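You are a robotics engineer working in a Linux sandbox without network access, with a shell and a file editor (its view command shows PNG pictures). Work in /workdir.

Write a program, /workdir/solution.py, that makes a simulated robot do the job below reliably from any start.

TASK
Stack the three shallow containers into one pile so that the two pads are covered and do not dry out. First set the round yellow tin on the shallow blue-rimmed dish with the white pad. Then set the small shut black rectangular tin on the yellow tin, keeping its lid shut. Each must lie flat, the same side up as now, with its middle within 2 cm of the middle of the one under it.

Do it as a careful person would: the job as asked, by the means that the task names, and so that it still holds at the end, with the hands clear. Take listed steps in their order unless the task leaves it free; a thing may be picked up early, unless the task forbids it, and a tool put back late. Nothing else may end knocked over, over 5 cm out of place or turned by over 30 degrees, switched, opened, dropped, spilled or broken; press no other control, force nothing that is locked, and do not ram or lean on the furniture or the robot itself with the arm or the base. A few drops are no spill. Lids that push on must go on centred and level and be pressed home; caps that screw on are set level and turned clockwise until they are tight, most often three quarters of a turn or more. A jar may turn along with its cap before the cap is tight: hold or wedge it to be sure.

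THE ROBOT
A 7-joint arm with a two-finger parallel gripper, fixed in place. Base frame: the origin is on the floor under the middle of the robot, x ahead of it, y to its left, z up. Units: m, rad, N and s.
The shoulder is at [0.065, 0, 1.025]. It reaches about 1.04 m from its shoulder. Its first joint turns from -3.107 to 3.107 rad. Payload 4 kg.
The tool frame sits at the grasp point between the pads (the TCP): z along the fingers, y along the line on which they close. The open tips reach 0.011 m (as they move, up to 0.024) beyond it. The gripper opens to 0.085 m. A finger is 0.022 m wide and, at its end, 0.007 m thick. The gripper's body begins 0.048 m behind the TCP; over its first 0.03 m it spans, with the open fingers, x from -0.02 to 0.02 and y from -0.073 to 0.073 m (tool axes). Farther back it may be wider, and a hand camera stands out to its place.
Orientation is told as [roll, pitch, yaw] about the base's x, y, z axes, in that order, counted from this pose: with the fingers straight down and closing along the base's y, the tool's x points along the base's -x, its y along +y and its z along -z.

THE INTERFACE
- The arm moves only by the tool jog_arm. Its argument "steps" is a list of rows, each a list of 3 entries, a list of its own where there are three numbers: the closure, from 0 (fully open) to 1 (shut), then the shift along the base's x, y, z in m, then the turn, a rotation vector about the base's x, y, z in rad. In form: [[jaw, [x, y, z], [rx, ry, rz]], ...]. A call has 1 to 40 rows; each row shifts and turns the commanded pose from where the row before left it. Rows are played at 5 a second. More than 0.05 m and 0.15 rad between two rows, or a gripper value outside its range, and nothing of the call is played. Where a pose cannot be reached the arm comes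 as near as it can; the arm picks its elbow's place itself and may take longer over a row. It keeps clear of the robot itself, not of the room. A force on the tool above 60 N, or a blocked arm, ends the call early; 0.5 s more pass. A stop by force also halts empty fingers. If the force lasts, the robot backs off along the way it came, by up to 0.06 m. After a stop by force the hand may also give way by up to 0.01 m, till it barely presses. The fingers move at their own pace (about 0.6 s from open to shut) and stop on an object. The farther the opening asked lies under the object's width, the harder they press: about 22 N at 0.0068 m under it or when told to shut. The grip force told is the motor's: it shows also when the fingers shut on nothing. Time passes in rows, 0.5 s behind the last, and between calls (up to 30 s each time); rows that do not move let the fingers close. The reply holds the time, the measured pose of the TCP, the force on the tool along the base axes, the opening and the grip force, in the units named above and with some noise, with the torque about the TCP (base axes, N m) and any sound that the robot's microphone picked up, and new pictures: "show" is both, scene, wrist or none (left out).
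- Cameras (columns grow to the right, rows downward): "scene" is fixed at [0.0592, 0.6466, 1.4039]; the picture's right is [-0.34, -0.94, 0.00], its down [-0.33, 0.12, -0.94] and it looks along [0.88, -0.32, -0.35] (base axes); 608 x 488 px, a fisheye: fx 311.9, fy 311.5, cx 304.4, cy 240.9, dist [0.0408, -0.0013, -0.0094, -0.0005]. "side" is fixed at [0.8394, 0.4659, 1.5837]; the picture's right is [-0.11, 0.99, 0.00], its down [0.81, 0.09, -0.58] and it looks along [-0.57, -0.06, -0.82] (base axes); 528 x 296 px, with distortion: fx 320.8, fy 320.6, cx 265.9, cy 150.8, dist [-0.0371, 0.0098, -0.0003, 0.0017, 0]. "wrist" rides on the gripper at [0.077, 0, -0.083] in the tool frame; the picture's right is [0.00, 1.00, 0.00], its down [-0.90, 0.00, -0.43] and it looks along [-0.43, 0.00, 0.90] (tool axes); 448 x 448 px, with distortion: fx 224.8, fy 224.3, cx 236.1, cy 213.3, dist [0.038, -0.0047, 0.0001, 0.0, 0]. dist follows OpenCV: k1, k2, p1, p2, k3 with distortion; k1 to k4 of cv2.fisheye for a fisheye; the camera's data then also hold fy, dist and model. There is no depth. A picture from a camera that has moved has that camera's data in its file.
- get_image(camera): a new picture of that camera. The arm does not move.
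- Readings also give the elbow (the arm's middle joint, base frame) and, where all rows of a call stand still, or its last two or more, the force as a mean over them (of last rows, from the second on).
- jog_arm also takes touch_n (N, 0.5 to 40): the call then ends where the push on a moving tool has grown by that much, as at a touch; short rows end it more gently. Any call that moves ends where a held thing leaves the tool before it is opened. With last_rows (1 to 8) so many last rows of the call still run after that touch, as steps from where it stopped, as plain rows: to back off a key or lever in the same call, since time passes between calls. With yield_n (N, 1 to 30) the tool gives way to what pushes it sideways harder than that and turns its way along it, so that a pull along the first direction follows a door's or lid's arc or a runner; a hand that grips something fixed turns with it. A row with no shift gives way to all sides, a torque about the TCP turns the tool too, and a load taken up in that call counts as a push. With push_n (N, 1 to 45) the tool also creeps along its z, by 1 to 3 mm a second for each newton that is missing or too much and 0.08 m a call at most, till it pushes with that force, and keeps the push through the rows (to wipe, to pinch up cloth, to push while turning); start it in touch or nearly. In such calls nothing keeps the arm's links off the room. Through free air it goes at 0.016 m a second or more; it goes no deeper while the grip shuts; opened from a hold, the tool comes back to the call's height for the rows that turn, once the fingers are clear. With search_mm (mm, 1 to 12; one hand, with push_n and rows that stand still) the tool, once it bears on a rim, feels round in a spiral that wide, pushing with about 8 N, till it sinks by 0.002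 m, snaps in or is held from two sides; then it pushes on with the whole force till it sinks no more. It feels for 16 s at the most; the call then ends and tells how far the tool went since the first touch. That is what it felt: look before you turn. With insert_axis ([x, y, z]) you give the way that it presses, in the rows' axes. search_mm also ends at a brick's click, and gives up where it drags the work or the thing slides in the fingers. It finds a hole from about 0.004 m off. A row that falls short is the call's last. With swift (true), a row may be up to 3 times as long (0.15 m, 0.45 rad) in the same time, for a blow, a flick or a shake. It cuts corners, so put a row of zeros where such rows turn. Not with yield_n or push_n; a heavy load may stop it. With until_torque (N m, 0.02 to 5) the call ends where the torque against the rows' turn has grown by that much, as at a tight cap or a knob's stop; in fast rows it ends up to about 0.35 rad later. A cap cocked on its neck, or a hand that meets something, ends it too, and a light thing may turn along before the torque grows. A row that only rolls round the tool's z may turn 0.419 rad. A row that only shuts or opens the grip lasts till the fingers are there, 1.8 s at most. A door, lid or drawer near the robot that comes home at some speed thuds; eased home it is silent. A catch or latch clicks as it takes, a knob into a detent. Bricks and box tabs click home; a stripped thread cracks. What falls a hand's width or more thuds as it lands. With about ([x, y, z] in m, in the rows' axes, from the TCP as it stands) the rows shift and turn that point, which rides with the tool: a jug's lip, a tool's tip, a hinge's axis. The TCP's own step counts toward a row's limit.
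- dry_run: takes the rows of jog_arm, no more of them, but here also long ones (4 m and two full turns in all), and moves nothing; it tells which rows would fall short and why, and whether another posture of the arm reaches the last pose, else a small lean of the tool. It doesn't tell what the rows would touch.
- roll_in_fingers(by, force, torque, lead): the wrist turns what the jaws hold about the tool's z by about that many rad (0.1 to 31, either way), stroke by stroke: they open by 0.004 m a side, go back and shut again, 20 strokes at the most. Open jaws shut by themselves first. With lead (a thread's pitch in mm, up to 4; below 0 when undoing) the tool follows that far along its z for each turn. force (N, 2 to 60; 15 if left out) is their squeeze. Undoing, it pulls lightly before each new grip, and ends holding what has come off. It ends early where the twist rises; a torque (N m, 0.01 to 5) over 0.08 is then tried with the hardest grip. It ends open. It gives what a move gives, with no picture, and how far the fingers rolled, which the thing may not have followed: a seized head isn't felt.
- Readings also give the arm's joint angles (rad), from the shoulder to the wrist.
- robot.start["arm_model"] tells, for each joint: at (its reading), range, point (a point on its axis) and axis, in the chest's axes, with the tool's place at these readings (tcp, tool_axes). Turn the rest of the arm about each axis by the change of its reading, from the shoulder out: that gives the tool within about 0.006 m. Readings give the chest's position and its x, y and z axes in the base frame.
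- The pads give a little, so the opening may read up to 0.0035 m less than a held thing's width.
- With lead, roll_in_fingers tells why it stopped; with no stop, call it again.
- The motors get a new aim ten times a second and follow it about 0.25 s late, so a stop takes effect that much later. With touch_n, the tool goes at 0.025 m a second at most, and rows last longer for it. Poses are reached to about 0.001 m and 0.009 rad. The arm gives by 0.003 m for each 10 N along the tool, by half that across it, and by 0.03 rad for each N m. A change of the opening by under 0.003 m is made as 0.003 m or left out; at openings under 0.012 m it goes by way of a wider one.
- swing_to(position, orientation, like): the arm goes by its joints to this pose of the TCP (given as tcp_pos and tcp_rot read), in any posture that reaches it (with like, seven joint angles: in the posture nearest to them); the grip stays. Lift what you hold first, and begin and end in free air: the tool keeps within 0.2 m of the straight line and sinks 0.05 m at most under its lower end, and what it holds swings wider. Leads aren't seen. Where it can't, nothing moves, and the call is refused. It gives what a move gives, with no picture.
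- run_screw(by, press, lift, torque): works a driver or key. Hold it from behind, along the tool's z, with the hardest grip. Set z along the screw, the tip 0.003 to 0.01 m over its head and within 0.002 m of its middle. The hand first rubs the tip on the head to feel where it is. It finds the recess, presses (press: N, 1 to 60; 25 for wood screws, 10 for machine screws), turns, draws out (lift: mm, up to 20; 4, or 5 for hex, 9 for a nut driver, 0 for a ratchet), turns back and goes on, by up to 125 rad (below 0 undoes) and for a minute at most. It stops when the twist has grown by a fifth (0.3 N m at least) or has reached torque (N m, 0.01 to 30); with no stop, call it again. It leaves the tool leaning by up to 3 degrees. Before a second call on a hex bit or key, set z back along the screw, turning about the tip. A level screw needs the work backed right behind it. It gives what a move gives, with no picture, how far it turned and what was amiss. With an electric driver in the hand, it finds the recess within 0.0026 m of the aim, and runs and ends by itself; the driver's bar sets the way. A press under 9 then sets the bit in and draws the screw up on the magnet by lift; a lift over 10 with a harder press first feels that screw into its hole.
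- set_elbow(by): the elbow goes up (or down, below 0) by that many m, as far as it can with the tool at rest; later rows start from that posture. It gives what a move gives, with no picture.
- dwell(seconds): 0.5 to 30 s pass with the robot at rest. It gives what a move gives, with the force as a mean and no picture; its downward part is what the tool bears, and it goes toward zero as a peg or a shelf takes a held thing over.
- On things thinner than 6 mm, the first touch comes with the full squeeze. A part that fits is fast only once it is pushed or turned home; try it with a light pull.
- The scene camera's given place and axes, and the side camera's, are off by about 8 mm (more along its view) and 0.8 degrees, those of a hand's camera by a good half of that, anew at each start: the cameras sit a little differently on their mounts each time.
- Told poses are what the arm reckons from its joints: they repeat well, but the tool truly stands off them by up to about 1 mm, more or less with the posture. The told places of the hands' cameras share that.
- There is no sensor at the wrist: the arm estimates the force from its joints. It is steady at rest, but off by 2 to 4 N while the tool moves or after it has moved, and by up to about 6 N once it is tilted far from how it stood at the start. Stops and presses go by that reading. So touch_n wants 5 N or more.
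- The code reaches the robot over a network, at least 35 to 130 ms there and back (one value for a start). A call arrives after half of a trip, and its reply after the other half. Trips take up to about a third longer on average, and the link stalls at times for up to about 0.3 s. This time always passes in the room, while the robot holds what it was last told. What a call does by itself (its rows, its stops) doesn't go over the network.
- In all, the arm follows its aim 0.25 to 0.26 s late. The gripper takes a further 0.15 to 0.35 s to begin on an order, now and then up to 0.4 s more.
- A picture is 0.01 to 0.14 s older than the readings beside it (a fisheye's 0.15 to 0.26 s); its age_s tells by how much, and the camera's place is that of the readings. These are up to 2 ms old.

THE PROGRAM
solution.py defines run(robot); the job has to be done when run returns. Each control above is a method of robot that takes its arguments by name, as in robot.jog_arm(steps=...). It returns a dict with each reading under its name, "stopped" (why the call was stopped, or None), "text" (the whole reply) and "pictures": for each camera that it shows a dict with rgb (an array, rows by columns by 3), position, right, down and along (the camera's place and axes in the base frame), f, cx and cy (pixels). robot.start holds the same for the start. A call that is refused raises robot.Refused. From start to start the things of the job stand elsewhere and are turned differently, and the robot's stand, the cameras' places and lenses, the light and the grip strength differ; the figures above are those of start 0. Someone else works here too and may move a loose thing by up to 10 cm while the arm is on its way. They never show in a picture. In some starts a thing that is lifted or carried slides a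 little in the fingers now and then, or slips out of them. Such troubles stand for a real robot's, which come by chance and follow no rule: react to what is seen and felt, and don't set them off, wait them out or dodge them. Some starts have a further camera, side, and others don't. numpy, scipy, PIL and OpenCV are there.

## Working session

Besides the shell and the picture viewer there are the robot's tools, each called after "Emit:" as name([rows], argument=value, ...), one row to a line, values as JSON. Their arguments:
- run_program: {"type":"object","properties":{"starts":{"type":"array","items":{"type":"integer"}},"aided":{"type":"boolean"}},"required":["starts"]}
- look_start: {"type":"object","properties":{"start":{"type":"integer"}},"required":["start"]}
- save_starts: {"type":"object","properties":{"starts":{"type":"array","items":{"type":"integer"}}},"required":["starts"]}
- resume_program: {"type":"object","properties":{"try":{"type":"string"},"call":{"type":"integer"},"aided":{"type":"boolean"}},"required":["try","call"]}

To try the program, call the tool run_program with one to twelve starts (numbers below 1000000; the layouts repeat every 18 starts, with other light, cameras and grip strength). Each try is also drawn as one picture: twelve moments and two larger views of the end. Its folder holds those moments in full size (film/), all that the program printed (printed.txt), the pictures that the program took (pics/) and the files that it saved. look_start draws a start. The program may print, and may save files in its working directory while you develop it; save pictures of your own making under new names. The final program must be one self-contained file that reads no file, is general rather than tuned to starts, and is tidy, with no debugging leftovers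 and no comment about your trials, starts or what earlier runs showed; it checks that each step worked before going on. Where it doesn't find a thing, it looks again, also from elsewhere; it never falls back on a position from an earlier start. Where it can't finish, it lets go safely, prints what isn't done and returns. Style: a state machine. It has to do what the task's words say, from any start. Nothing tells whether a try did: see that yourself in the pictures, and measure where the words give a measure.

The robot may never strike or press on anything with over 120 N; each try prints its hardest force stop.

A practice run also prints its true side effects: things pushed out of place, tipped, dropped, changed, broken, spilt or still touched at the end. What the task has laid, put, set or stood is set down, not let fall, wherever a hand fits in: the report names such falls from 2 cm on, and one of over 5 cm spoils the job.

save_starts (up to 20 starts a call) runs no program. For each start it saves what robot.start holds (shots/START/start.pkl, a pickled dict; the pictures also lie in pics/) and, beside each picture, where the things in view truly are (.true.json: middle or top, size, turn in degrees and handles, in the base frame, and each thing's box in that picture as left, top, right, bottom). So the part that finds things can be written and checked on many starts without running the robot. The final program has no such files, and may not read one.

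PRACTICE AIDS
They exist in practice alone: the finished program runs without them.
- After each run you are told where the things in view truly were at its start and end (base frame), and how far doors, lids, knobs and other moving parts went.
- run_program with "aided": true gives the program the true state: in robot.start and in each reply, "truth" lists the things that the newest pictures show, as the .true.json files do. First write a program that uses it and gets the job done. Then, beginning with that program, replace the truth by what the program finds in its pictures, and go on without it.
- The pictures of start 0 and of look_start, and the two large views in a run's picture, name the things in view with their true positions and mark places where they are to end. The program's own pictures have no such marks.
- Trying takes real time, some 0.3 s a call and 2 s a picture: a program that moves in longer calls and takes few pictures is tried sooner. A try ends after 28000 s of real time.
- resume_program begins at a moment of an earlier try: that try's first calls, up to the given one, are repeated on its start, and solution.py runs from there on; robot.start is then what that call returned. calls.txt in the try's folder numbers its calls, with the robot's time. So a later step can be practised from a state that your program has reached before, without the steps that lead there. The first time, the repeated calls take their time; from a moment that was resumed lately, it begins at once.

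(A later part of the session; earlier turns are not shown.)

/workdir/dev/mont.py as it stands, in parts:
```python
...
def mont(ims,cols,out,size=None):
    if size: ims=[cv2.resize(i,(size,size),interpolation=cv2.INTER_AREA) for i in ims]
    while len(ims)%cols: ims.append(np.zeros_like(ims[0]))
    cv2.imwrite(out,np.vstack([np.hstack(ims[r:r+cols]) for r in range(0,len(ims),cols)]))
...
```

Emit:
run_program(starts=[1,3,4,6,7,8,9,10,11,12,13,14], aided=true)

```text
start 1: the program ran to its end; ended at 68 s after 34 calls; force stops 0; side effects: none; picture: runs/004_start1/film.png
truly, at the start (base frame, m): oil pad tin middle [0.465, 0.52, 0.856], turned -167.0 degrees; alcohol pad dish middle [0.548, 0.309, 0.856], turned -106.0 degrees; pick tin middle [0.485, 0.414, 0.854], turned -105.0 degrees; pick tin lid middle [0.484, 0.415, 0.86], turned to -0.0 degrees (shut 0.0, open 120.0)
truly, at the end (base frame, m): oil pad tin middle [0.548, 0.309, 0.867], turned -175.0 degrees; alcohol pad dish middle [0.548, 0.309, 0.856], turned -106.0 degrees; pick tin middle [0.548, 0.309, 0.877], turned -148.0 degrees; pick tin lid middle [0.548, 0.309, 0.883], turned to -0.0 degrees (shut 0.0, open 120.0); gold control knob middle [0.754, 0.45, 0.857], turned -45.0 degrees; gold control knob middle [0.584, 0.615, 0.857], turned -45.0 degrees; gold control knob middle [0.573, 0.658, 0.857], turned -45.0 degrees
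truly, parts that move: pick tin lid turns from 0 (shut) to 120 (open) degrees: -0 at the start, -0 to -0 on the way, -0 at the end; vibrato arm turns from 0 (shut) to 130 (open) degrees: 0 at the start, 0 to 0 on the way, 0 at the end
change 22.3 hover oil pad tin [0.465, 0.52, 0.856] [0.527, 0.468, 0.856]
MOVED at hover oil pad tin [0.465 0.52  0.856] {'name': 'oil pad tin', 'centre': [0.527, 0.468, 0.856], 'size': [0.064, 0.062, 0.012], 'yaw': -166.0, 'tilt': 0, 'foot_top_z': [0.85, 0.861]}
RESULT oil pad tin [0.    0.    0.011] 0
RESULT pick tin [0.   0.   0.01] 0

start 3: the program ran to its end; ended at 68 s after 34 calls; force stops 0; side effects: none; picture: runs/004_start3/film.png
truly, at the start (base frame, m): oil pad tin middle [0.356, 0.522, 0.856], turned 81.0 degrees; alcohol pad dish middle [0.546, 0.424, 0.856], turned 30.0 degrees; pick tin middle [0.701, 0.13, 0.854], turned -160.0 degrees; pick tin lid middle [0.701, 0.131, 0.86], turned to -0.0 degrees (shut 0.0, open 120.0); gold control knob middle [0.719, 0.486, 0.857], turned -45.0 degrees; gold control knob middle [0.549, 0.651, 0.857], turned -45.0 degrees
truly, at the end (base frame, m): oil pad tin middle [0.546, 0.424, 0.867], turned 65.0 degrees; alcohol pad dish middle [0.546, 0.424, 0.856], turned 30.0 degrees; pick tin middle [0.547, 0.425, 0.877], turned -139.0 degrees; pick tin lid middle [0.546, 0.425, 0.883], turned to -0.0 degrees (shut 0.0, open 120.0); gold control knob middle [0.719, 0.486, 0.857], turned -45.0 degrees; gold control knob middle [0.549, 0.651, 0.857], turned -45.0 degrees; gold control knob middle [0.537, 0.693, 0.857], turned -45.0 degrees; guitar pick middle [0.846, 0.351, 0.851], turned -35.0 degrees; gold control knob middle [0.499, 0.753,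 0.857], turned -45.0 degrees; tone link middle [0.671, 0.739, 0.905]
truly, parts that move: pick tin lid turns from 0 (shut) to 120 (open) degrees: -0 at the start, -0 to -0 on the way, -0 at the end; vibrato arm turns from 0 (shut) to 130 (open) degrees: 0 at the start, 0 to 0 on the way, 0 at the end
change 21.8 hover oil pad tin [0.356, 0.522, 0.856] [0.402, 0.475, 0.856]
MOVED at hover oil pad tin [0.356 0.522 0.856] {'name': 'oil pad tin', 'centre': [0.402, 0.475, 0.856], 'size': [0.064, 0.062, 0.012], 'yaw': 78.0, 'tilt': 0, 'foot_top_z': [0.85, 0.861]}
RESULT oil pad tin [0.    0.    0.011] 0
RESULT pick tin [0.001 0.001 0.01 ] 0

start 4: the program ran to its end; ended at 100 s after 52 calls; force stops 0; side effects: none; picture: runs/004_start4/film.png
truly, at the start (base frame, m): oil pad tin middle [0.307, 0.699, 0.856], turned 172.0 degrees; alcohol pad dish middle [0.447, 0.424, 0.856], turned -91.0 degrees; pick tin middle [0.646, 0.204, 0.854], turned 69.0 degrees
truly, at the end (base frame, m): oil pad tin middle [0.447, 0.425, 0.867], turned 150.0 degrees; alcohol pad dish middle [0.448, 0.424, 0.856], turned -91.0 degrees; pick tin middle [0.539, 0.319, 0.854], turned 119.0 degrees; pick tin lid middle [0.539, 0.319, 0.86], turned to -0.0 degrees (shut 0.0, open 120.0); gold control knob middle [0.648, 0.486, 0.857], turned -45.0 degrees; guitar pick middle [0.775, 0.351, 0.851], turned -35.0 degrees; gold control knob middle [0.478, 0.651, 0.857], turned -45.0 degrees; guitar pick middle [0.825, 0.301, 0.851], turned 85.0 degrees; gold control knob middle [0.466, 0.693, 0.857], turned -45.0 degrees
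truly, parts that move: pick tin lid turns from 0 (shut) to 120 (open) degrees: -0 at the start, -0 to -0 on the way, -0 at the end; neck tone pot shaft turns from 0 (shut) to 300 (open) degrees: 95 at the start, 95 to 95 on the way, 95 at the end; bridge tone pot shaft turns from 0 (shut) to 300 (open) degrees: 205 at the start, 205 to 205 on the way, 205 at the end; meter key slides from 0 (shut) to 2 (open) mm: -0 at the start, -0 to -0 on the way, -0 at the end; vibrato arm turns from 0 (shut) to 130 (open) degrees: 0 at the start, 0 to 0 on the way, 0 at the end
RESULT oil pad tin [-0.001  0.001  0.011] 0
LOST pick tin 56.8 None 0.0341 {'name': 'pick tin', 'centre': [0.643, 0.206, 0.854], 'size': [0.044, 0.03, 0.009], 'yaw': 70.0, 'tilt': 0, 'foot_top_z': [0.85, 0.859]}
LOST pick tin 76.2 None 0.0344 {'name': 'pick tin', 'centre': [0.643, 0.204, 0.854], 'size': [0.044, 0.03, 0.009], 'yaw': 72.0, 'tilt': 0, 'foot_top_z': [0.85, 0.859]}
change 95.5 carry0 pick tin [0.642, 0.204, 0.893] [0.539, 0.319, 0.854]
LOST pick tin 95.5 stopped in row 10: the held thing left the tool; the commanded pose is now the measured one 0.0344 {'name': 'pick tin', 'centre': [0.539, 0.319, 0.854], 'size': [0.044, 0.03, 0.009], 'yaw': 119.0, 'tilt': 0, 'foot_top_z': [0.85, 0.859]}

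start 6: the program ran to its end; ended at 116 s after 63 calls; force stops 0; side effects: none; picture: runs/004_start6/film.png
truly, at the start (base frame, m): oil pad tin middle [0.268, 0.512, 0.856], turned 2.0 degrees; alcohol pad dish middle [0.45, 0.492, 0.856], turned -22.0 degrees; pick tin middle [0.691, 0.26, 0.854], turned -38.0 degrees; gold control knob middle [0.613, 0.451, 0.857], turned -45.0 degrees; gold control knob middle [0.442, 0.615, 0.857], turned -45.0 degrees; pick tin lid middle [0.69, 0.259, 0.86], turned to -0.0 degrees (shut 0.0, open 120.0)
truly, at the end (base frame, m): oil pad tin middle [0.451, 0.494, 0.867], turned -15.0 degrees; alcohol pad dish middle [0.45, 0.492, 0.856], turned -22.0 degrees; pick tin middle [0.689, 0.274, 0.854], turned -39.0 degrees; gold control knob middle [0.613, 0.451, 0.857], turned -45.0 degrees; gold control knob middle [0.442, 0.615, 0.857], turned -45.0 degrees; pick tin lid middle [0.689, 0.274, 0.86], turned to -0.0 degrees (shut 0.0, open 120.0); gold control knob middle [0.431, 0.658, 0.857], turned -45.0 degrees; tone link middle [0.565, 0.703, 0.905]; guitar pick middle [0.74, 0.316, 0.851], turned -35.0 degrees; earth braid middle [0.65, 0.681, 0.918]; vibrato arm middle [0.731, 0.631, 0.942], turned to 0.0 degrees (shut 0.0, open 130.0); bridge tone pot middle [0.625, 0.703, 0.913], turned -83.0 degrees; neck tone pot middle [0.555, 0.735, 0.914], turned -73.0 degrees; bridge volume pot middle [0.663, 0.718, 0.941], turned -41.0 degrees; vibrato rocker middle [0.734, 0.661, 0.925], turned to -0.0 degrees (shut -2.0, open 12.0); polishing cloth middle [0.587, 0.749, 0.9], its own corners [[0.478, 0.793, 0.852], [0.613, 0.584, 0.901], [0.709, 0.749, 0.901], [0.567, 0.881, 0.901]], 95%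 lying open
truly, parts that move: pick tin lid turns from 0 (shut) to 120 (open) degrees: -0 at the start, -0 to -0 on the way, -0 at the end; vibrato arm turns from 0 (shut) to 130 (open) degrees: 0 at the start, 0 to 0 on the way, 0 at the end; vibrato rocker turns from -2 (shut) to 12 (open) degrees: -0 at the start, -0 to -0 on the way, -0 at the end
change 31.2 lift oil pad tin [0.268, 0.512, 0.856] [0.272, 0.512, 0.856]
LOST oil pad tin 33.0 None 0.0536 {'name': 'oil pad tin', 'centre': [0.272, 0.512, 0.856], 'size': [0.064, 0.062, 0.012], 'yaw': 1.0, 'tilt': 0, 'foot_top_z': [0.85, 0.861]}
RESULT oil pad tin [0.001 0.002 0.011] 0
LOST pick tin 73.6 None 0.0343 {'name': 'pick tin', 'centre': [0.692, 0.262, 0.854], 'size': [0.044, 0.03, 0.009], 'yaw': -34.0, 'tilt': 0, 'foot_top_z': [0.85, 0.859]}
change 89.9 lift pick tin [0.692, 0.262, 0.854] [0.686, 0.268, 0.854]
LOST pick tin 92.8 None 0.0343 {'name': 'pick tin', 'centre': [0.686, 0.268, 0.854], 'size': [0.044, 0.03, 0.009], 'yaw': -25.0, 'tilt': 0, 'foot_top_z': [0.85, 0.859]}
change 109.3 lift pick tin [0.685, 0.268, 0.854] [0.689, 0.274, 0.854]
LOST pick tin 112.0 None 0.0343 {'name': 'pick tin', 'centre': [0.689, 0.274, 0.854], 'size': [0.044, 0.03, 0.009], 'yaw': -39.0, 'tilt': 0, 'foot_top_z': [0.85, 0.859]}

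start 7: the program ran to its end; ended at 62 s after 32 calls; force stops 0; side effects: none; picture: runs/004_start7/film.png
truly, at the start (base frame, m): oil pad tin middle [0.423, 0.604, 0.856], turned 49.0 degrees; alcohol pad dish middle [0.506, 0.351, 0.856], turned 116.0 degrees; pick tin middle [0.418, 0.394, 0.854], turned -128.0 degrees; pick tin lid middle [0.417, 0.394, 0.86], turned to -0.0 degrees (shut 0.0, open 120.0)
truly, at the end (base frame, m): oil pad tin middle [0.506, 0.351, 0.867], turned 28.0 degrees; alcohol pad dish middle [0.506, 0.351, 0.856], turned 116.0 degrees; pick tin middle [0.507, 0.35, 0.877], turned -142.0 degrees; pick tin lid middle [0.506, 0.351, 0.883], turned to -0.0 degrees (shut 0.0, open 120.0); gold control knob middle [0.684, 0.451, 0.857], turned -45.0 degrees; gold control knob middle [0.513, 0.615, 0.857], turned -45.0 degrees; gold control knob middle [0.502, 0.658, 0.857], turned -45.0 degrees; guitar pick middle [0.811, 0.316, 0.851], turned -35.0 degrees
truly, parts that move: pick tin lid turns from 0 (shut) to 120 (open) degrees: -0 at the start, -0 to -0 on the way, -0 at the end; neck tone pot shaft turns from 0 (shut) to 300 (open) degrees: 95 at the start, 95 to 95 on the way, 95 at the end; bridge tone pot shaft turns from 0 (shut) to 300 (open) degrees: 205 at the start, 205 to 205 on the way, 205 at the end; vibrato arm turns from 0 (shut) to 130 (open) degrees: 0 at the start, 0 to 0 on the way, 0 at the end
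RESULT oil pad tin [0.    0.    0.011] 0
RESULT pick tin [ 0.001 -0.001  0.01 ] 0

start 8: the program ran to its end; ended at 110 s after 64 calls; force stops 0; side effects: pick tin tipped; picture: runs/004_start8/film.png
truly, at the start (base frame, m): oil pad tin middle [0.337, 0.516, 0.856], turned -76.0 degrees; alcohol pad dish middle [0.404, 0.398, 0.856], turned 71.0 degrees; pick tin middle [0.506, 0.355, 0.854], turned -30.0 degrees
truly, at the end (base frame, m): oil pad tin middle [0.357, 0.551, 0.856], turned -68.0 degrees; alcohol pad dish middle [0.404, 0.398, 0.856], turned 71.0 degrees; pick tin middle [0.382, 0.521, 0.872], turned -9.0 degrees; pick tin lid middle [0.387, 0.518, 0.872], turned to -0.0 degrees (shut 0.0, open 120.0); gold control knob middle [0.478, 0.58, 0.857], turned -45.0 degrees; gold control knob middle [0.466, 0.622, 0.857], turned -45.0 degrees; gold control knob middle [0.428, 0.683, 0.857], turned -45.0 degrees; neck tone pot shaft middle [0.579, 0.697, 0.932], turned to 95.0 degrees (shut 0.0, open 300.0); tone link middle [0.6, 0.668, 0.905]; felt oil dauber middle [0.304, 0.771, 0.877], turned -10.0 degrees; neck tone pot middle [0.59, 0.7, 0.914], turned -73.0 degrees; gold control knob middle [0.648, 0.415, 0.857], turned -45.0 degrees; bridge tone pot shaft middle [0.655, 0.667, 0.929], turned to 205.0 degrees (shut 0.0, open 300.0); neck link middle [0.606, 0.723, 0.908]; polishing cloth middle [0.622, 0.714, 0.9], its own corners [[0.513, 0.758, 0.852], [0.648, 0.548, 0.901], [0.744, 0.714, 0.901], [0.603, 0.846, 0.901]], 95% lying open; bridge tone pot middle [0.66, 0.667, 0.913], turned -83.0 degrees
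truly, parts that move: pick tin lid turns from 0 (shut) to 120 (open) degrees: -0 at the start, -0 to 3.5 on the way, -0 at the end; neck tone pot shaft turns from 0 (shut) to 300 (open) degrees: 95 at the start, 95 to 95 on the way, 95 at the end; bridge tone pot shaft turns from 0 (shut) to 300 (open) degrees: 205 at the start, 205 to 205 on the way, 205 at the end
change 22.7 hover oil pad tin [0.337, 0.516, 0.856] [0.318, 0.589, 0.856]
MOVED at hover oil pad tin [0.337 0.516 0.856] {'name': 'oil pad tin', 'centre': [0.318, 0.589, 0.856], 'size': [0.064, 0.062, 0.012], 'yaw': -73.0, 'tilt': 0, 'foot_top_z': [0.85, 0.861]}
change 36.0 carry0 oil pad tin [0.318, 0.589, 0.886] [0.34, 0.557, 0.856]
LOST oil pad tin 36.0 stopped in row 5: the held thing left the tool; the commanded pose is now the measured one 0.0532 {'name': 'oil pad tin', 'centre': [0.34, 0.557, 0.856], 'size': [0.064, 0.062, 0.012], 'yaw': -74.0, 'tilt': 0, 'foot_top_z': [0.85, 0.861]}
LOST oil pad tin 52.8 None 0.0537 {'name': 'oil pad tin', 'centre': [0.34, 0.557, 0.856], 'size': [0.064, 0.062, 0.012], 'yaw': -73.0, 'tilt': 0, 'foot_top_z': [0.85, 0.861]}
LOST pick tin 70.5 None 0.0343 {'name': 'pick tin', 'centre': [0.506, 0.356, 0.854], 'size': [0.044, 0.03, 0.009], 'yaw': -31.0, 'tilt': 0, 'foot_top_z': [0.85, 0.859]}
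change 90.2 carry1 pick tin [0.391, 0.496, 0.885] [0.376, 0.527, 0.861]
LOST pick tin 90.2 stopped in row 5: the held thing left the tool; the commanded pose is now the measured one 0.034 {'name': 'pick tin', 'centre': [0.376, 0.527, 0.861], 'size': [0.044, 0.03, 0.009], 'yaw': -20.0, 'tilt': 17, 'foot_top_z': [0.85, 0.873]}
LOST pick tin 105.6 None 0.034 {'name': 'pick tin', 'centre': [0.382, 0.521, 0.872], 'size': [0.044, 0.03, 0.009], 'yaw': -9.0, 'tilt': 90, 'foot_top_z': [0.85, 0.894]}

start 9: the program ran to its end; ended at 70 s after 34 calls; force stops 0; side effects: none; picture: runs/004_start9/film.png
truly, at the start (base frame, m): oil pad tin middle [0.413, 0.533, 0.856], turned 143.0 degrees; alcohol pad dish middle [0.511, 0.394, 0.856], turned 110.0 degrees; pick tin middle [0.764, 0.125, 0.854], turned 127.0 degrees
truly, at the end (base frame, m): oil pad tin middle [0.512, 0.396, 0.867], turned 124.0 degrees; alcohol pad dish middle [0.511, 0.394, 0.856], turned 110.0 degrees; pick tin middle [0.513, 0.396, 0.877], turned 131.0 degrees; pick tin lid middle [0.513, 0.397, 0.883], turned to 0.0 degrees (shut 0.0, open 120.0); gold control knob middle [0.684, 0.451, 0.857], turned -45.0 degrees; gold control knob middle [0.513, 0.615, 0.857], turned -45.0 degrees; guitar pick middle [0.811, 0.316, 0.851], turned -35.0 degrees
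truly, parts that move: pick tin lid turns from 0 (shut) to 120 (open) degrees: -0 at the start, -0 to -0 on the way, 0 at the end; vibrato arm turns from 0 (shut) to 130 (open) degrees: 0 at the start, 0 to 0 on the way, 0 at the end; vibrato rocker turns from -2 (shut) to 12 (open) degrees: -0 at the start, -0 to -0 on the way, -0 at the end
change 21.5 hover oil pad tin [0.413, 0.533, 0.856] [0.361, 0.584, 0.856]
MOVED at hover oil pad tin [0.413 0.533 0.856] {'name': 'oil pad tin', 'centre': [0.361, 0.584, 0.856], 'size': [0.064, 0.062, 0.012], 'yaw': 145.0, 'tilt': 0, 'foot_top_z': [0.85, 0.861]}
RESULT oil pad tin [0.001 0.002 0.011] 0
RESULT pick tin [0.001 0.    0.01 ] 0

start 10: the program ran to its end; ended at 67 s after 32 calls; force stops 0; side effects: none; picture: runs/004_start10/film.png
truly, at the start (base frame, m): oil pad tin middle [0.378, 0.561, 0.856], turned 97.0 degrees; alcohol pad dish middle [0.73, 0.343, 0.856], turned -15.0 degrees; pick tin middle [0.716, 0.181, 0.854], turned 72.0 degrees
truly, at the end (base frame, m): oil pad tin middle [0.731, 0.343, 0.867], turned 64.0 degrees; alcohol pad dish middle [0.73, 0.343, 0.856], turned -15.0 degrees; pick tin middle [0.731, 0.343, 0.877], turned 117.0 degrees; pick tin lid middle [0.732, 0.344, 0.883], turned to 0.0 degrees (shut 0.0, open 120.0); gold control knob middle [0.719, 0.486, 0.857], turned -45.0 degrees; guitar pick middle [0.846, 0.351, 0.851], turned -35.0 degrees; guitar pick middle [0.896, 0.301, 0.851], turned 85.0 degrees; gold control knob middle [0.548, 0.651, 0.857], turned -45.0 degrees; guitar pick middle [1.005, 0.327, 0.853], turned 155.0 degrees; soldering block middle [1.029, 0.202, 0.859], turned -45.0 degrees; gold control knob middle [0.537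, 0.693, 0.857], turned -45.0 degrees; vibrato arm middle [0.837, 0.667, 0.942], turned to 0.0 degrees (shut 0.0, open 130.0); earth braid middle [0.756, 0.716, 0.918]; guitar pick middle [1.058, 0.356, 0.853], turned 30.0 degrees
truly, parts that move: pick tin lid turns from 0 (shut) to 120 (open) degrees: -0 at the start, -0 to -0 on the way, 0 at the end; vibrato arm turns from 0 (shut) to 130 (open) degrees: 0 at the start, 0 to 0 on the way, 0 at the end; neck tone pot shaft turns from 0 (shut) to 300 (open) degrees: 95 at the start, 95 to 95 on the way, 95 at the end; bridge tone pot shaft turns from 0 (shut) to 300 (open) degrees: 205 at the start, 205 to 205 on the way, 205 at the end; vibrato rocker turns from -2 (shut) to 12 (open) degrees: -0 at the start, -0 to -0 on the way, -0 at the end
RESULT oil pad tin [0.    0.    0.011] 0
RESULT pick tin [0.   0.   0.01] 0

start 11: the program ran to its end; ended at 71 s after 34 calls; force stops 0; side effects: none; picture: runs/004_start11/film.png
truly, at the start (base frame, m): oil pad tin middle [0.189, 0.692, 0.856], turned 112.0 degrees; alcohol pad dish middle [0.436, 0.362, 0.856], turned 145.0 degrees; pick tin middle [0.677, 0.274, 0.854], turned -156.0 degrees; pick tin lid middle [0.676, 0.274, 0.86], turned to -0.0 degrees (shut 0.0, open 120.0); gold control knob middle [0.684, 0.451, 0.857], turned -45.0 degrees
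truly, at the end (base frame, m): oil pad tin middle [0.436, 0.363, 0.867], turned 86.0 degrees; alcohol pad dish middle [0.436, 0.362, 0.856], turned 145.0 degrees; pick tin middle [0.436, 0.362, 0.877], turned -136.0 degrees; pick tin lid middle [0.436, 0.363, 0.883], turned to -0.0 degrees (shut 0.0, open 120.0); gold control knob middle [0.513, 0.615, 0.857], turned -45.0 degrees; gold control knob middle [0.684, 0.451, 0.857], turned -45.0 degrees; gold control knob middle [0.502, 0.658, 0.857], turned -45.0 degrees
truly, parts that move: pick tin lid turns from 0 (shut) to 120 (open) degrees: -0 at the start, -0 to -0 on the way, -0 at the end; meter key slides from 0 (shut) to 2 (open) mm: -0 at the start, -0 to -0 on the way, -0 at the end; scale key slides from 0 (shut) to 2 (open) mm: -0 at the start, -0 to -0 on the way, -0 at the end; vibrato arm turns from 0 (shut) to 130 (open) degrees: 0 at the start, 0 to 0 on the way, 0 at the end; vibrato rocker turns from -2 (shut) to 12 (open) degrees: -0 at the start, -0 to -0 on the way, -0 at the end
change 22.6 hover oil pad tin [0.189, 0.692, 0.856] [0.191, 0.64, 0.856]
MOVED at hover oil pad tin [0.189 0.692 0.856] {'name': 'oil pad tin', 'centre': [0.191, 0.64, 0.856], 'size': [0.064, 0.062, 0.012], 'yaw': 121.0, 'tilt': 0, 'foot_top_z': [0.85, 0.861]}
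RESULT oil pad tin [0.    0.001 0.011] 0
RESULT pick tin [ 0.    -0.001  0.01 ] 0

start 12: the program ran to its end; ended at 87 s after 43 calls; force stops 0; side effects: none; picture: runs/004_start12/film.png
truly, at the start (base frame, m): oil pad tin middle [0.316, 0.712, 0.856], turned 162.0 degrees; alcohol pad dish middle [0.388, 0.431, 0.856], turned -164.0 degrees; pick tin middle [0.624, 0.17, 0.854], turned 126.0 degrees; gold control knob middle [0.478, 0.651, 0.857], turned -45.0 degrees; pick tin lid middle [0.625, 0.171, 0.86], turned to -0.0 degrees (shut 0.0, open 120.0); gold control knob middle [0.648, 0.486, 0.857], turned -45.0 degrees; gold control knob middle [0.467, 0.693, 0.857], turned -45.0 degrees
truly, at the end (base frame, m): oil pad tin middle [0.472, 0.376, 0.867], turned 138.0 degrees; alcohol pad dish middle [0.472, 0.376, 0.856], turned -165.0 degrees; pick tin middle [0.474, 0.377, 0.877], turned 133.0 degrees; pick tin lid middle [0.474, 0.377, 0.883], turned to 0.0 degrees (shut 0.0, open 120.0); gold control knob middle [0.648, 0.486, 0.857], turned -45.0 degrees; gold control knob middle [0.478, 0.651, 0.857], turned -45.0 degrees; gold control knob middle [0.467, 0.693, 0.857], turned -45.0 degrees
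truly, parts that move: pick tin lid turns from 0 (shut) to 120 (open) degrees: -0 at the start, -0 to -0 on the way, 0 at the end; neck tone pot shaft turns from 0 (shut) to 300 (open) degrees: 95 at the start, 95 to 95 on the way, 95 at the end; bridge tone pot shaft turns from 0 (shut) to 300 (open) degrees: 205 at the start, 205 to 205 on the way, 205 at the end; vibrato arm turns from 0 (shut) to 130 (open) degrees: 0 at the start, 0 to 0 on the way, 0 at the end
change 33.4 carry0 alcohol pad dish [0.388, 0.431, 0.856] [0.457, 0.386, 0.856]
MOVED in carry 0 alcohol pad dish [0.388 0.431 0.856] [0.457, 0.386, 0.856]
LOST oil pad tin 33.4 None 0.0536 {'name': 'oil pad tin', 'centre': [0.319, 0.712, 0.856], 'size': [0.064, 0.062, 0.012], 'yaw': 162.0, 'tilt': 0, 'foot_top_z': [0.85, 0.861]}
RESULT oil pad tin [0.    0.    0.011] 0
RESULT pick tin [0.002 0.001 0.01 ] 0

start 13: the program ran to its end; ended at 81 s after 43 calls; force stops 0; side effects: none; picture: runs/004_start13/film.png
truly, at the start (base frame, m): oil pad tin middle [0.463, 0.483, 0.856], turned -173.0 degrees; alcohol pad dish middle [0.346, 0.434, 0.856], turned 52.0 degrees; pick tin middle [0.595, 0.451, 0.854], turned -46.0 degrees
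truly, at the end (base frame, m): oil pad tin middle [0.347, 0.436, 0.867], turned -166.0 degrees; alcohol pad dish middle [0.346, 0.434, 0.856], turned 52.0 degrees; pick tin middle [0.347, 0.437, 0.877], turned -33.0 degrees; pick tin lid middle [0.347, 0.437, 0.883], turned to 0.0 degrees (shut 0.0, open 120.0); gold control knob middle [0.513, 0.615, 0.857], turned -45.0 degrees; gold control knob middle [0.684, 0.451, 0.857], turned -45.0 degrees
truly, parts that move: pick tin lid turns from 0 (shut) to 120 (open) degrees: -0 at the start, -0 to -0 on the way, 0 at the end; bridge tone pot shaft turns from 0 (shut) to 300 (open) degrees: 205 at the start, 205 to 205 on the way, 205 at the end; vibrato arm turns from 0 (shut) to 130 (open) degrees: 0 at the start, 0 to 0 on the way, 0 at the end; vibrato rocker turns from -2 (shut) to 12 (open) degrees: -0 at the start, -0 to -0 on the way, -0 at the end
RESULT oil pad tin [0.001 0.002 0.011] 0
change 55.5 carry0 pick tin [0.595, 0.452, 0.893] [0.424, 0.441, 0.854]
LOST pick tin 55.5 stopped in row 8: the held thing left the tool; the commanded pose is now the measured one 0.0344 {'name': 'pick tin', 'centre': [0.424, 0.441, 0.854], 'size': [0.044, 0.03, 0.009], 'yaw': -34.0, 'tilt': 0, 'foot_top_z': [0.85, 0.859]}
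RESULT pick tin [0.    0.001 0.01 ] 0

start 14: the program ran to its end; ended at 67 s after 32 calls; force stops 0; side effects: none; picture: runs/004_start14/film.png
truly, at the start (base frame, m): oil pad tin middle [0.173, 0.715, 0.856], turned -141.0 degrees; alcohol pad dish middle [0.496, 0.399, 0.856], turned 123.0 degrees; pick tin middle [0.57, 0.548, 0.854], turned -54.0 degrees
truly, at the end (base frame, m): oil pad tin middle [0.497, 0.399, 0.867], turned 180.0 degrees; alcohol pad dish middle [0.496, 0.399, 0.856], turned 123.0 degrees; pick tin middle [0.498, 0.398, 0.877], turned -48.0 degrees; pick tin lid middle [0.497, 0.397, 0.883], turned to 0.0 degrees (shut 0.0, open 120.0); gold control knob middle [0.684, 0.521, 0.857], turned -45.0 degrees; gold control knob middle [0.513, 0.686, 0.857], turned -45.0 degrees; guitar pick middle [0.811, 0.386, 0.851], turned -35.0 degrees; gold control knob middle [0.502, 0.729, 0.857], turned -45.0 degrees
truly, parts that move: pick tin lid turns from 0 (shut) to 120 (open) degrees: -0 at the start, -0 to -0 on the way, 0 at the end; meter key slides from 0 (shut) to 2 (open) mm: -0 at the start, -0 to -0 on the way, -0 at the end; vibrato arm turns from 0 (shut) to 130 (open) degrees: 0 at the start, 0 to 0 on the way, 0 at the end
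RESULT oil pad tin [0.001 0.    0.011] 0
RESULT pick tin [ 0.001 -0.001  0.01 ] 0
```

```bash
cd /workdir; for s in 4 6 8 12; do echo == $s; grep -E "GRASP|table by| jaws|grasp|lift|held \{" runs/004_start$s/trace.txt | sed -E "s/ q \[.*//; s/'size'[^]]*\], //g; s/\{'name': '(pick tin lid|alcohol).*//; s/dh .* roll/roll/; s/'name': //g; s/'centre': //g" | cut -c1-120 | awk '/held/{if(p)next;p=1;print;next}{p=0;print}'; done
```

```text
== 4
GRASP oil pad tin w 0.063 lean 11.0 dh 0.0
   table by touch 0.8527641722064472
  26.7 grasp      err [ 1.1 -1.  -3.2] roll -0.002 w 0.0837 gf 0.0 F [-1.1, 0.9, -0.8]
  28.3 jaws 0.053 -> 0.0629 gf 17.4 F [-1.4, 0.9, 3.4] pos [0.3076, 0.6967, 0.8716]
  29.8 lift       err [ 0.1 -0.7 -3.2] roll -0.002 w 0.0623 gf 17.3 F [-0.3, -0.1, -1.6]
   held {'oil pad tin', [0.307, 0.699, 0.881], 'yaw': 173.0, 'tilt': 0, 'foot_top_z': [0.875, 0.887]} 
  38.9 jaws 0.079 -> 0.0787 gf 0.0 F [-0.5, 2.0, -1.3] pos [0.4457, 0.4235, 0.8823]
GRASP pick tin w 0.044 lean 0.0 dh -40.34713120441345
   table by touch 0.8502750061005372
  50.6 grasp      err [-0.1 -0.4 -0.2] roll 0.002 w 0.0639 gf 0.0 F [-0.8, 1.4, -1.9]
  52.2 jaws 0.033999999999999996 -> 0.044 gf 19.0 F [-1.0, 1.0, -1.8] pos [0.6477, 0.2031, 0.8738]
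  53.8 lift       err [-0.1 -0.6  0. ] roll -0.004 w 0.0341 gf 0.1 F [-1.4, 0.7, -0.3]
   held {'pick tin', [0.643, 0.206, 0.854], 'yaw': 70.0, 'tilt': 0, 'foot_top_z': [0.85, 0.859]} 
  59.0 jaws 0.085 -> 0.0853 gf 0.1 F [-0.6, 0.3, -0.5] pos [0.5016, 0.3669, 0.9118]
GRASP pick tin w 0.044 lean 0.0 dh -39.61613773624863
   table by touch 0.8503750061005372
  70.4 grasp      err [-0.4  0.4 -0.6] roll 0.002 w 0.0645 gf 0.2 F [-0.7, 0.3, -0.6]
  72.0 jaws 0.033999999999999996 -> 0.044 gf 19.1 F [-0.8, 0.1, -0.7] pos [0.6445, 0.2057, 0.8735]
  73.4 lift       err [ 0.  -0.4 -0.5] roll -0.005 w 0.0344 gf 0.2 F [0.4, 0.9, -0.6]
   held {'pick tin', [0.643, 0.204, 0.854], 'yaw': 72.0, 'tilt': 0, 'foot_top_z': [0.85, 0.859]} 
  78.4 jaws 0.085 -> 0.0853 gf 0.1 F [-1.2, 0.0, -1.1] pos [0.5014, 0.3665, 0.9117]
GRASP pick tin w 0.044 lean 0.0 dh -37.44003482817618
   table by touch 0.8500750061005372
  89.8 grasp      err [ 0.3 -0.3 -0.2] roll 0.002 w 0.0645 gf 0.0 F [-1.7, -0.6, -0.3]
  91.6 jaws 0.033999999999999996 -> 0.044 gf 18.4 F [-1.8, -0.5, -0.5] pos [0.6452, 0.2031, 0.8737]
  93.2 lift       err [-0.5 -0.1  0.3] roll -0.003 w 0.044 gf 18.7 F [-1.8, -0.1, 0.4]
   held {'pick tin', [0.642, 0.204, 0.893], 'yaw': 72.0, 'tilt': 1, 'foot_top_z': [0.889, 0.898]} 
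  97.5 jaws 0.085 -> 0.0853 gf 0.0 F [0.1, -0.8, -0.2] pos [0.5153, 0.3507, 0.9124]
== 6
GRASP oil pad tin w 0.063 lean 0.0 dh 0.0
   table by touch 0.8500265496132375
  27.9 grasp      err [-0.6 -0.6 -2.2] roll -0.005 w 0.0836 gf 0.1 F [-0.7, 0.7, 0.6]
  29.7 jaws 0.053 -> 0.0639 gf 27.1 F [-0.1, 0.8, 1.1] pos [0.2682, 0.5134, 0.8685]
  31.2 lift       err [-0.2  0.2  0.2] roll 0.004 w 0.0536 gf 0.0 F [-1.9, 0.3, 0.7]
   held {'oil pad tin', [0.272, 0.512, 0.856], 'yaw': 1.0, 'tilt': 0, 'foot_top_z': [0.85, 0.861]} 
  34.5 jaws 0.085 -> 0.0852 gf 0.1 F [-0.1, -0.8, 0.9] pos [0.3717, 0.5027, 0.8983]
GRASP oil pad tin w 0.063 lean 0.0 dh 0.0
   table by touch 0.8500265496132375
  45.4 grasp      err [-0.1 -1.3 -2.2] roll 0.002 w 0.0831 gf 0.1 F [-0.9, 1.4, -0.7]
  47.1 jaws 0.053 -> 0.0639 gf 28.1 F [-0.8, 1.4, -0.8] pos [0.2725, 0.5127, 0.8684]
  48.6 lift       err [0.7 0.7 0.3] roll 0.002 w 0.0639 gf 28.9 F [0.7, 0.1, -0.2]
   held {'oil pad tin', [0.273, 0.514, 0.886], 'yaw': 1.0, 'tilt': 0, 'foot_top_z': [0.88, 0.892]} 
  56.5 jaws 0.079 -> 0.0789 gf 0.0 F [0.0, -0.8, 0.9] pos [0.4513, 0.495, 0.8796]
GRASP pick tin w 0.044 lean 0.0 dh 29.445155200527182
   table by touch 0.8491750061005372
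  68.0 grasp      err [-0.4  0.7  0.5] roll -0.002 w 0.0644 gf 0.0 F [0.4, -0.1, 1.4]
  69.5 jaws 0.033999999999999996 -> 0.044 gf 26.3 F [-0.3, -0.5, 1.6] pos [0.692, 0.2617, 0.8735]
  70.7 lift       err [ 0.3  0.6 -1.5] roll -0.002 w 0.0343 gf 0.1 F [0.9, 0.2, -0.4]
   held {'pick tin', [0.692, 0.262, 0.854], 'yaw': -34.0, 'tilt': 0, 'foot_top_z': [0.85, 0.859]} 
  75.4 jaws 0.085 -> 0.0852 gf 0.2 F [-0.9, -1.5, 1.8] pos [0.5098, 0.4385, 0.9116]
GRASP pick tin w 0.044 lean 0.0 dh 33.32176264566457
   table by touch 0.8490750061005372
  86.7 grasp      err [-0.2 -0.3 -0.3] roll -0.000 w 0.0644 gf 0.0 F [0.2, 0.2, -0.1]
  88.3 jaws 0.033999999999999996 -> 0.044 gf 26.6 F [-0.3, 0.2, -0.1] pos [0.6929, 0.2636, 0.8737]
  89.9 lift       err [ 0.1 -0.1  0.5] roll 0.000 w 0.0343 gf 0.2 F [-0.9, 0.0, 2.9]
   held {'pick tin', [0.686, 0.268, 0.854], 'yaw': -25.0, 'tilt': 0, 'foot_top_z': [0.85, 0.859]} 
  94.6 jaws 0.085 -> 0.0852 gf 0.0 F [1.1, -2.6, 1.2] pos [0.5097, 0.4401, 0.9131]
GRASP pick tin w 0.044 lean 0.0 dh 41.656807748387905
   table by touch 0.8494750061005372
 106.1 grasp      err [-0.6  0.7 -0.4] roll 0.003 w 0.0644 gf 0.1 F [0.2, -1.2, 0.3]
 107.8 jaws 0.033999999999999996 -> 0.044 gf 26.1 F [0.8, -1.0, 0.8] pos [0.6862, 0.2704, 0.8734]
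 109.3 lift       err [0.7 0.7 0.1] roll -0.004 w 0.0343 gf 0.1 F [-0.2, 0.0, 1.1]
   held {'pick tin', [0.689, 0.274, 0.854], 'yaw': -39.0, 'tilt': 0, 'foot_top_z': [0.85, 0.859]} 
 114.0 jaws 0.085 -> 0.0852 gf 0.1 F [0.2, -0.2, 0.0] pos [0.5104, 0.4406, 0.9126]
== 8
GRASP oil pad tin w 0.063 lean 0.0 dh 0.0
GRASP oil pad tin w 0.063 lean 0.0 dh 0.0
   table by touch 0.8498265496132376
  31.5 grasp      err [ 0.3  0.1 -2.7] roll -0.003 w 0.0813 gf 0.1 F [-1.4, 1.0, 1.4]
  33.1 jaws 0.053 -> 0.064 gf 41.4 F [-0.9, 0.5, 2.2] pos [0.319, 0.591, 0.8683]
  34.6 lift       err [ 0.  -0.2 -0.2] roll 0.000 w 0.064 gf 41.3 F [0.1, 0.4, -1.6]
   held {'oil pad tin', [0.318, 0.589, 0.886], 'yaw': -73.0, 'tilt': 1, 'foot_top_z': [0.88, 0.892]} 
  37.8 jaws 0.085 -> 0.0853 gf 0.1 F [-0.1, 0.5, 1.3] pos [0.3609, 0.4972, 0.8979]
GRASP oil pad tin w 0.063 lean 0.0 dh 0.0
   table by touch 0.8520265496132375
  48.3 grasp      err [-0.4 -0.8 -4.2] roll -0.003 w 0.0837 gf 0.0 F [-0.4, 0.7, 0.1]
  49.9 jaws 0.053 -> 0.0637 gf 39.8 F [-0.2, 0.4, 3.0] pos [0.3412, 0.5584, 0.8684]
  51.2 lift       err [-1.4 -0.2 -2.5] roll 0.005 w 0.0537 gf 0.0 F [-0.5, 0.1, -0.7]
   held {'oil pad tin', [0.34, 0.557, 0.856], 'yaw': -73.0, 'tilt': 0, 'foot_top_z': [0.85, 0.861]} 
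  54.4 jaws 0.085 -> 0.0853 gf 0.1 F [-1.5, 0.9, -0.6] pos [0.3748, 0.4734, 0.8975]
GRASP pick tin w 0.044 lean 0.0 dh 21.166329224481434
   table by touch 0.8491750061005372
  64.9 grasp      err [ 0.2 -0.4 -0.3] roll 0.005 w 0.0645 gf 0.1 F [1.0, 1.8, 0.6]
  66.6 jaws 0.033999999999999996 -> 0.044 gf 37.5 F [0.8, 1.7, 0.7] pos [0.5071, 0.3563, 0.8735]
  68.1 lift       err [-0.2  0.4  0.3] roll -0.004 w 0.0343 gf 0.0 F [0.4, 0.1, 0.0]
   held {'pick tin', [0.506, 0.356, 0.854], 'yaw': -31.0, 'tilt': 0, 'foot_top_z': [0.85, 0.859]} 
  72.5 jaws 0.085 -> 0.0848 gf 0.1 F [-0.1, -0.1, 1.2] pos [0.3916, 0.497, 0.9121]
GRASP pick tin w 0.044 lean 0.0 dh 20.087580411584835
   table by touch 0.8489750061005372
  83.1 grasp      err [-0.   0.7  0.5] roll 0.000 w 0.064 gf 0.1 F [0.3, 0.7, 0.2]
  84.9 jaws 0.033999999999999996 -> 0.044 gf 39.6 F [0.9, 1.0, 0.4] pos [0.5065, 0.3577, 0.8744]
  86.5 lift       err [ 0.1  0.2 -0.4] roll 0.000 w 0.044 gf 38.9 F [-0.6, 0.2, 0.9]
   held {'pick tin', [0.506, 0.357, 0.886], 'yaw': -31.0, 'tilt': 4, 'foot_top_z': [0.88, 0.892]} 
  92.2 jaws 0.085 -> 0.0853 gf 0.2 F [0.5, 0.2, 1.0] pos [0.3413, 0.5579, 0.9115]
GRASP pick tin w 0.044 lean 0.0 dh 10.546249833499628
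   table by touch 0.8603750061005372
 101.4 grasp      err [-1.1  1.   4.9] roll 0.002 w 0.0648 gf 1.8 F [-2.0, -2.3, 8.4]
 103.0 jaws 0.033999999999999996 -> 0.0351 gf 2.8 F [-2.2, 0.7, 10.5] pos [0.3748, 0.5322, 0.8826]
 104.4 lift       err [ 1.9 -3.2 -8.3] roll 0.004 w 0.034 gf 0.1 F [-0.8, 0.8, 0.4]
   held {'pick tin', [0.382, 0.521, 0.872], 'yaw': -9.0, 'tilt': 90, 'foot_top_z': [0.85, 0.894]} 
 107.4 jaws 0.085 -> 0.0853 gf 0.0 F [-2.1, 0.4, 0.3] pos [0.3778, 0.5263, 0.9032]
== 12
GRASP oil pad tin w 0.063 lean 13.0 dh 0.0
   table by touch 0.8495820337148582
  27.6 grasp      err [-0.1 -0.7 -2.4] roll -0.004 w 0.0836 gf 0.1 F [-0.3, 0.5, -1.0]
  29.3 jaws 0.053 -> 0.064 gf 29.2 F [-0.3, -0.1, 0.7] pos [0.3149, 0.7093, 0.8704]
  30.8 lift       err [ 0.3 -0.3 -0.6] roll 0.005 w 0.0536 gf 0.0 F [-0.7, 0.4, 1.1]
   held {'oil pad tin', [0.319, 0.712, 0.856], 'yaw': 162.0, 'tilt': 0, 'foot_top_z': [0.85, 0.861]} 
  35.1 jaws 0.085 -> 0.0853 gf 0.0 F [-0.4, -0.1, 0.6] pos [0.3666, 0.5067, 0.8997]
GRASP oil pad tin w 0.063 lean 13.0 dh 0.0
   table by touch 0.8496820337148582
  46.9 grasp      err [ 0.3 -0.2 -3. ] roll 0.003 w 0.0836 gf 0.0 F [0.1, 0.2, 1.4]
  48.8 jaws 0.053 -> 0.064 gf 28.8 F [-0.1, 0.5, 2.5] pos [0.3184, 0.7099, 0.87]
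  50.5 lift       err [ 0.7 -0.8  0.2] roll 0.000 w 0.064 gf 28.9 F [0.3, -0.5, -1.9]
   held {'oil pad tin', [0.32, 0.711, 0.886], 'yaw': 162.0, 'tilt': 1, 'foot_top_z': [0.88, 0.893]} 
  60.4 jaws 0.079 -> 0.0796 gf 0.1 F [-1.2, 0.6, 2.8] pos [0.4703, 0.3751, 0.8822]
GRASP pick tin w 0.044 lean 0.0 dh 19.08472352273455
   table by touch 0.8486750061005371
  71.4 grasp      err [-0.9  0.  -0.3] roll 0.003 w 0.0643 gf 0.1 F [-1.1, -0.1, 0.2]
  73.3 jaws 0.033999999999999996 -> 0.044 gf 26.9 F [-1.1, -0.1, 0.3] pos [0.6248, 0.1712, 0.8736]
  74.9 lift       err [-0.  -0.1  0.8] roll 0.003 w 0.044 gf 27.4 F [-0.7, -1.1, -1.2]
   held {'pick tin', [0.625, 0.17, 0.894], 'yaw': 126.0, 'tilt': 0, 'foot_top_z': [0.889, 0.898]} 
  83.7 jaws 0.06 -> 0.06 gf 0.1 F [-0.1, -0.6, 0.6] pos [0.474, 0.3781, 0.8965]
```

```bash
cd /workdir; cat > dev/crops.py <<'EOF'
import sys,pickle,cv2,numpy as np,glob
sys.path.insert(0,'dev'); from mont import mont
def proj(p,P):
    R=np.array([p['right'],p['down'],p['along']]); c=(np.atleast_2d(P)-p['position'])@R.T
    K=np.array([[p['f'],0,p['cx']],[0,p['fy'],p['cy']],[0,0,1]])
    return cv2.projectPoints(c,np.zeros(3),np.zeros(3),K,np.array(p['dist']))[0][:,0],c[:,2]
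rows=[]
for d in ['003_start2']+['004_start%d'%i for i in (1,3,4,6,7,8,9,12,13)]:
    log=pickle.load(open(f'runs/{d}/log.pkl','rb'))
    def crop(tag,name,half,last=False):
        best=None
        for t,r,T in log:
            if t==tag and name in T:
                p=r['pictures']['wrist']; uv,z=proj(p,np.array(T[name]['centre']))
                if 30<uv[0,0]<418 and 10<uv[0,1]<(300 if tag!='survey' else 240):
                    s=half*p['f']/z[0]
                    best=cv2.resize(cv2.getRectSubPix(p['rgb'][:,:,::-1].copy(),(int(2*s),int(2*s)),tuple(map(float,uv[0]))),(170,170),interpolation=cv2.INTER_CUBIC)
                    if not last: break
        return best if best is not None else np.zeros((170,170,3),np.uint8)
    rows+=[crop('survey','alcohol pad dish',.06),crop('survey','oil pad tin',.06),crop('survey','pick tin',.06),crop('look alcohol pad dish','alcohol pad dish',.055),crop('look oil pad tin','oil pad tin',.045),crop('look pick tin','pick tin',.04),crop('hover','pick tin',.04,True),crop('carry1','alcohol pad dish',.06),crop('check','alcohol pad dish',.055),crop('check','alcohol pad dish',.055,True)]
mont(rows,10,'pics/m.png')
EOF
python3 dev/crops.py
```

```text
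(no output)
```

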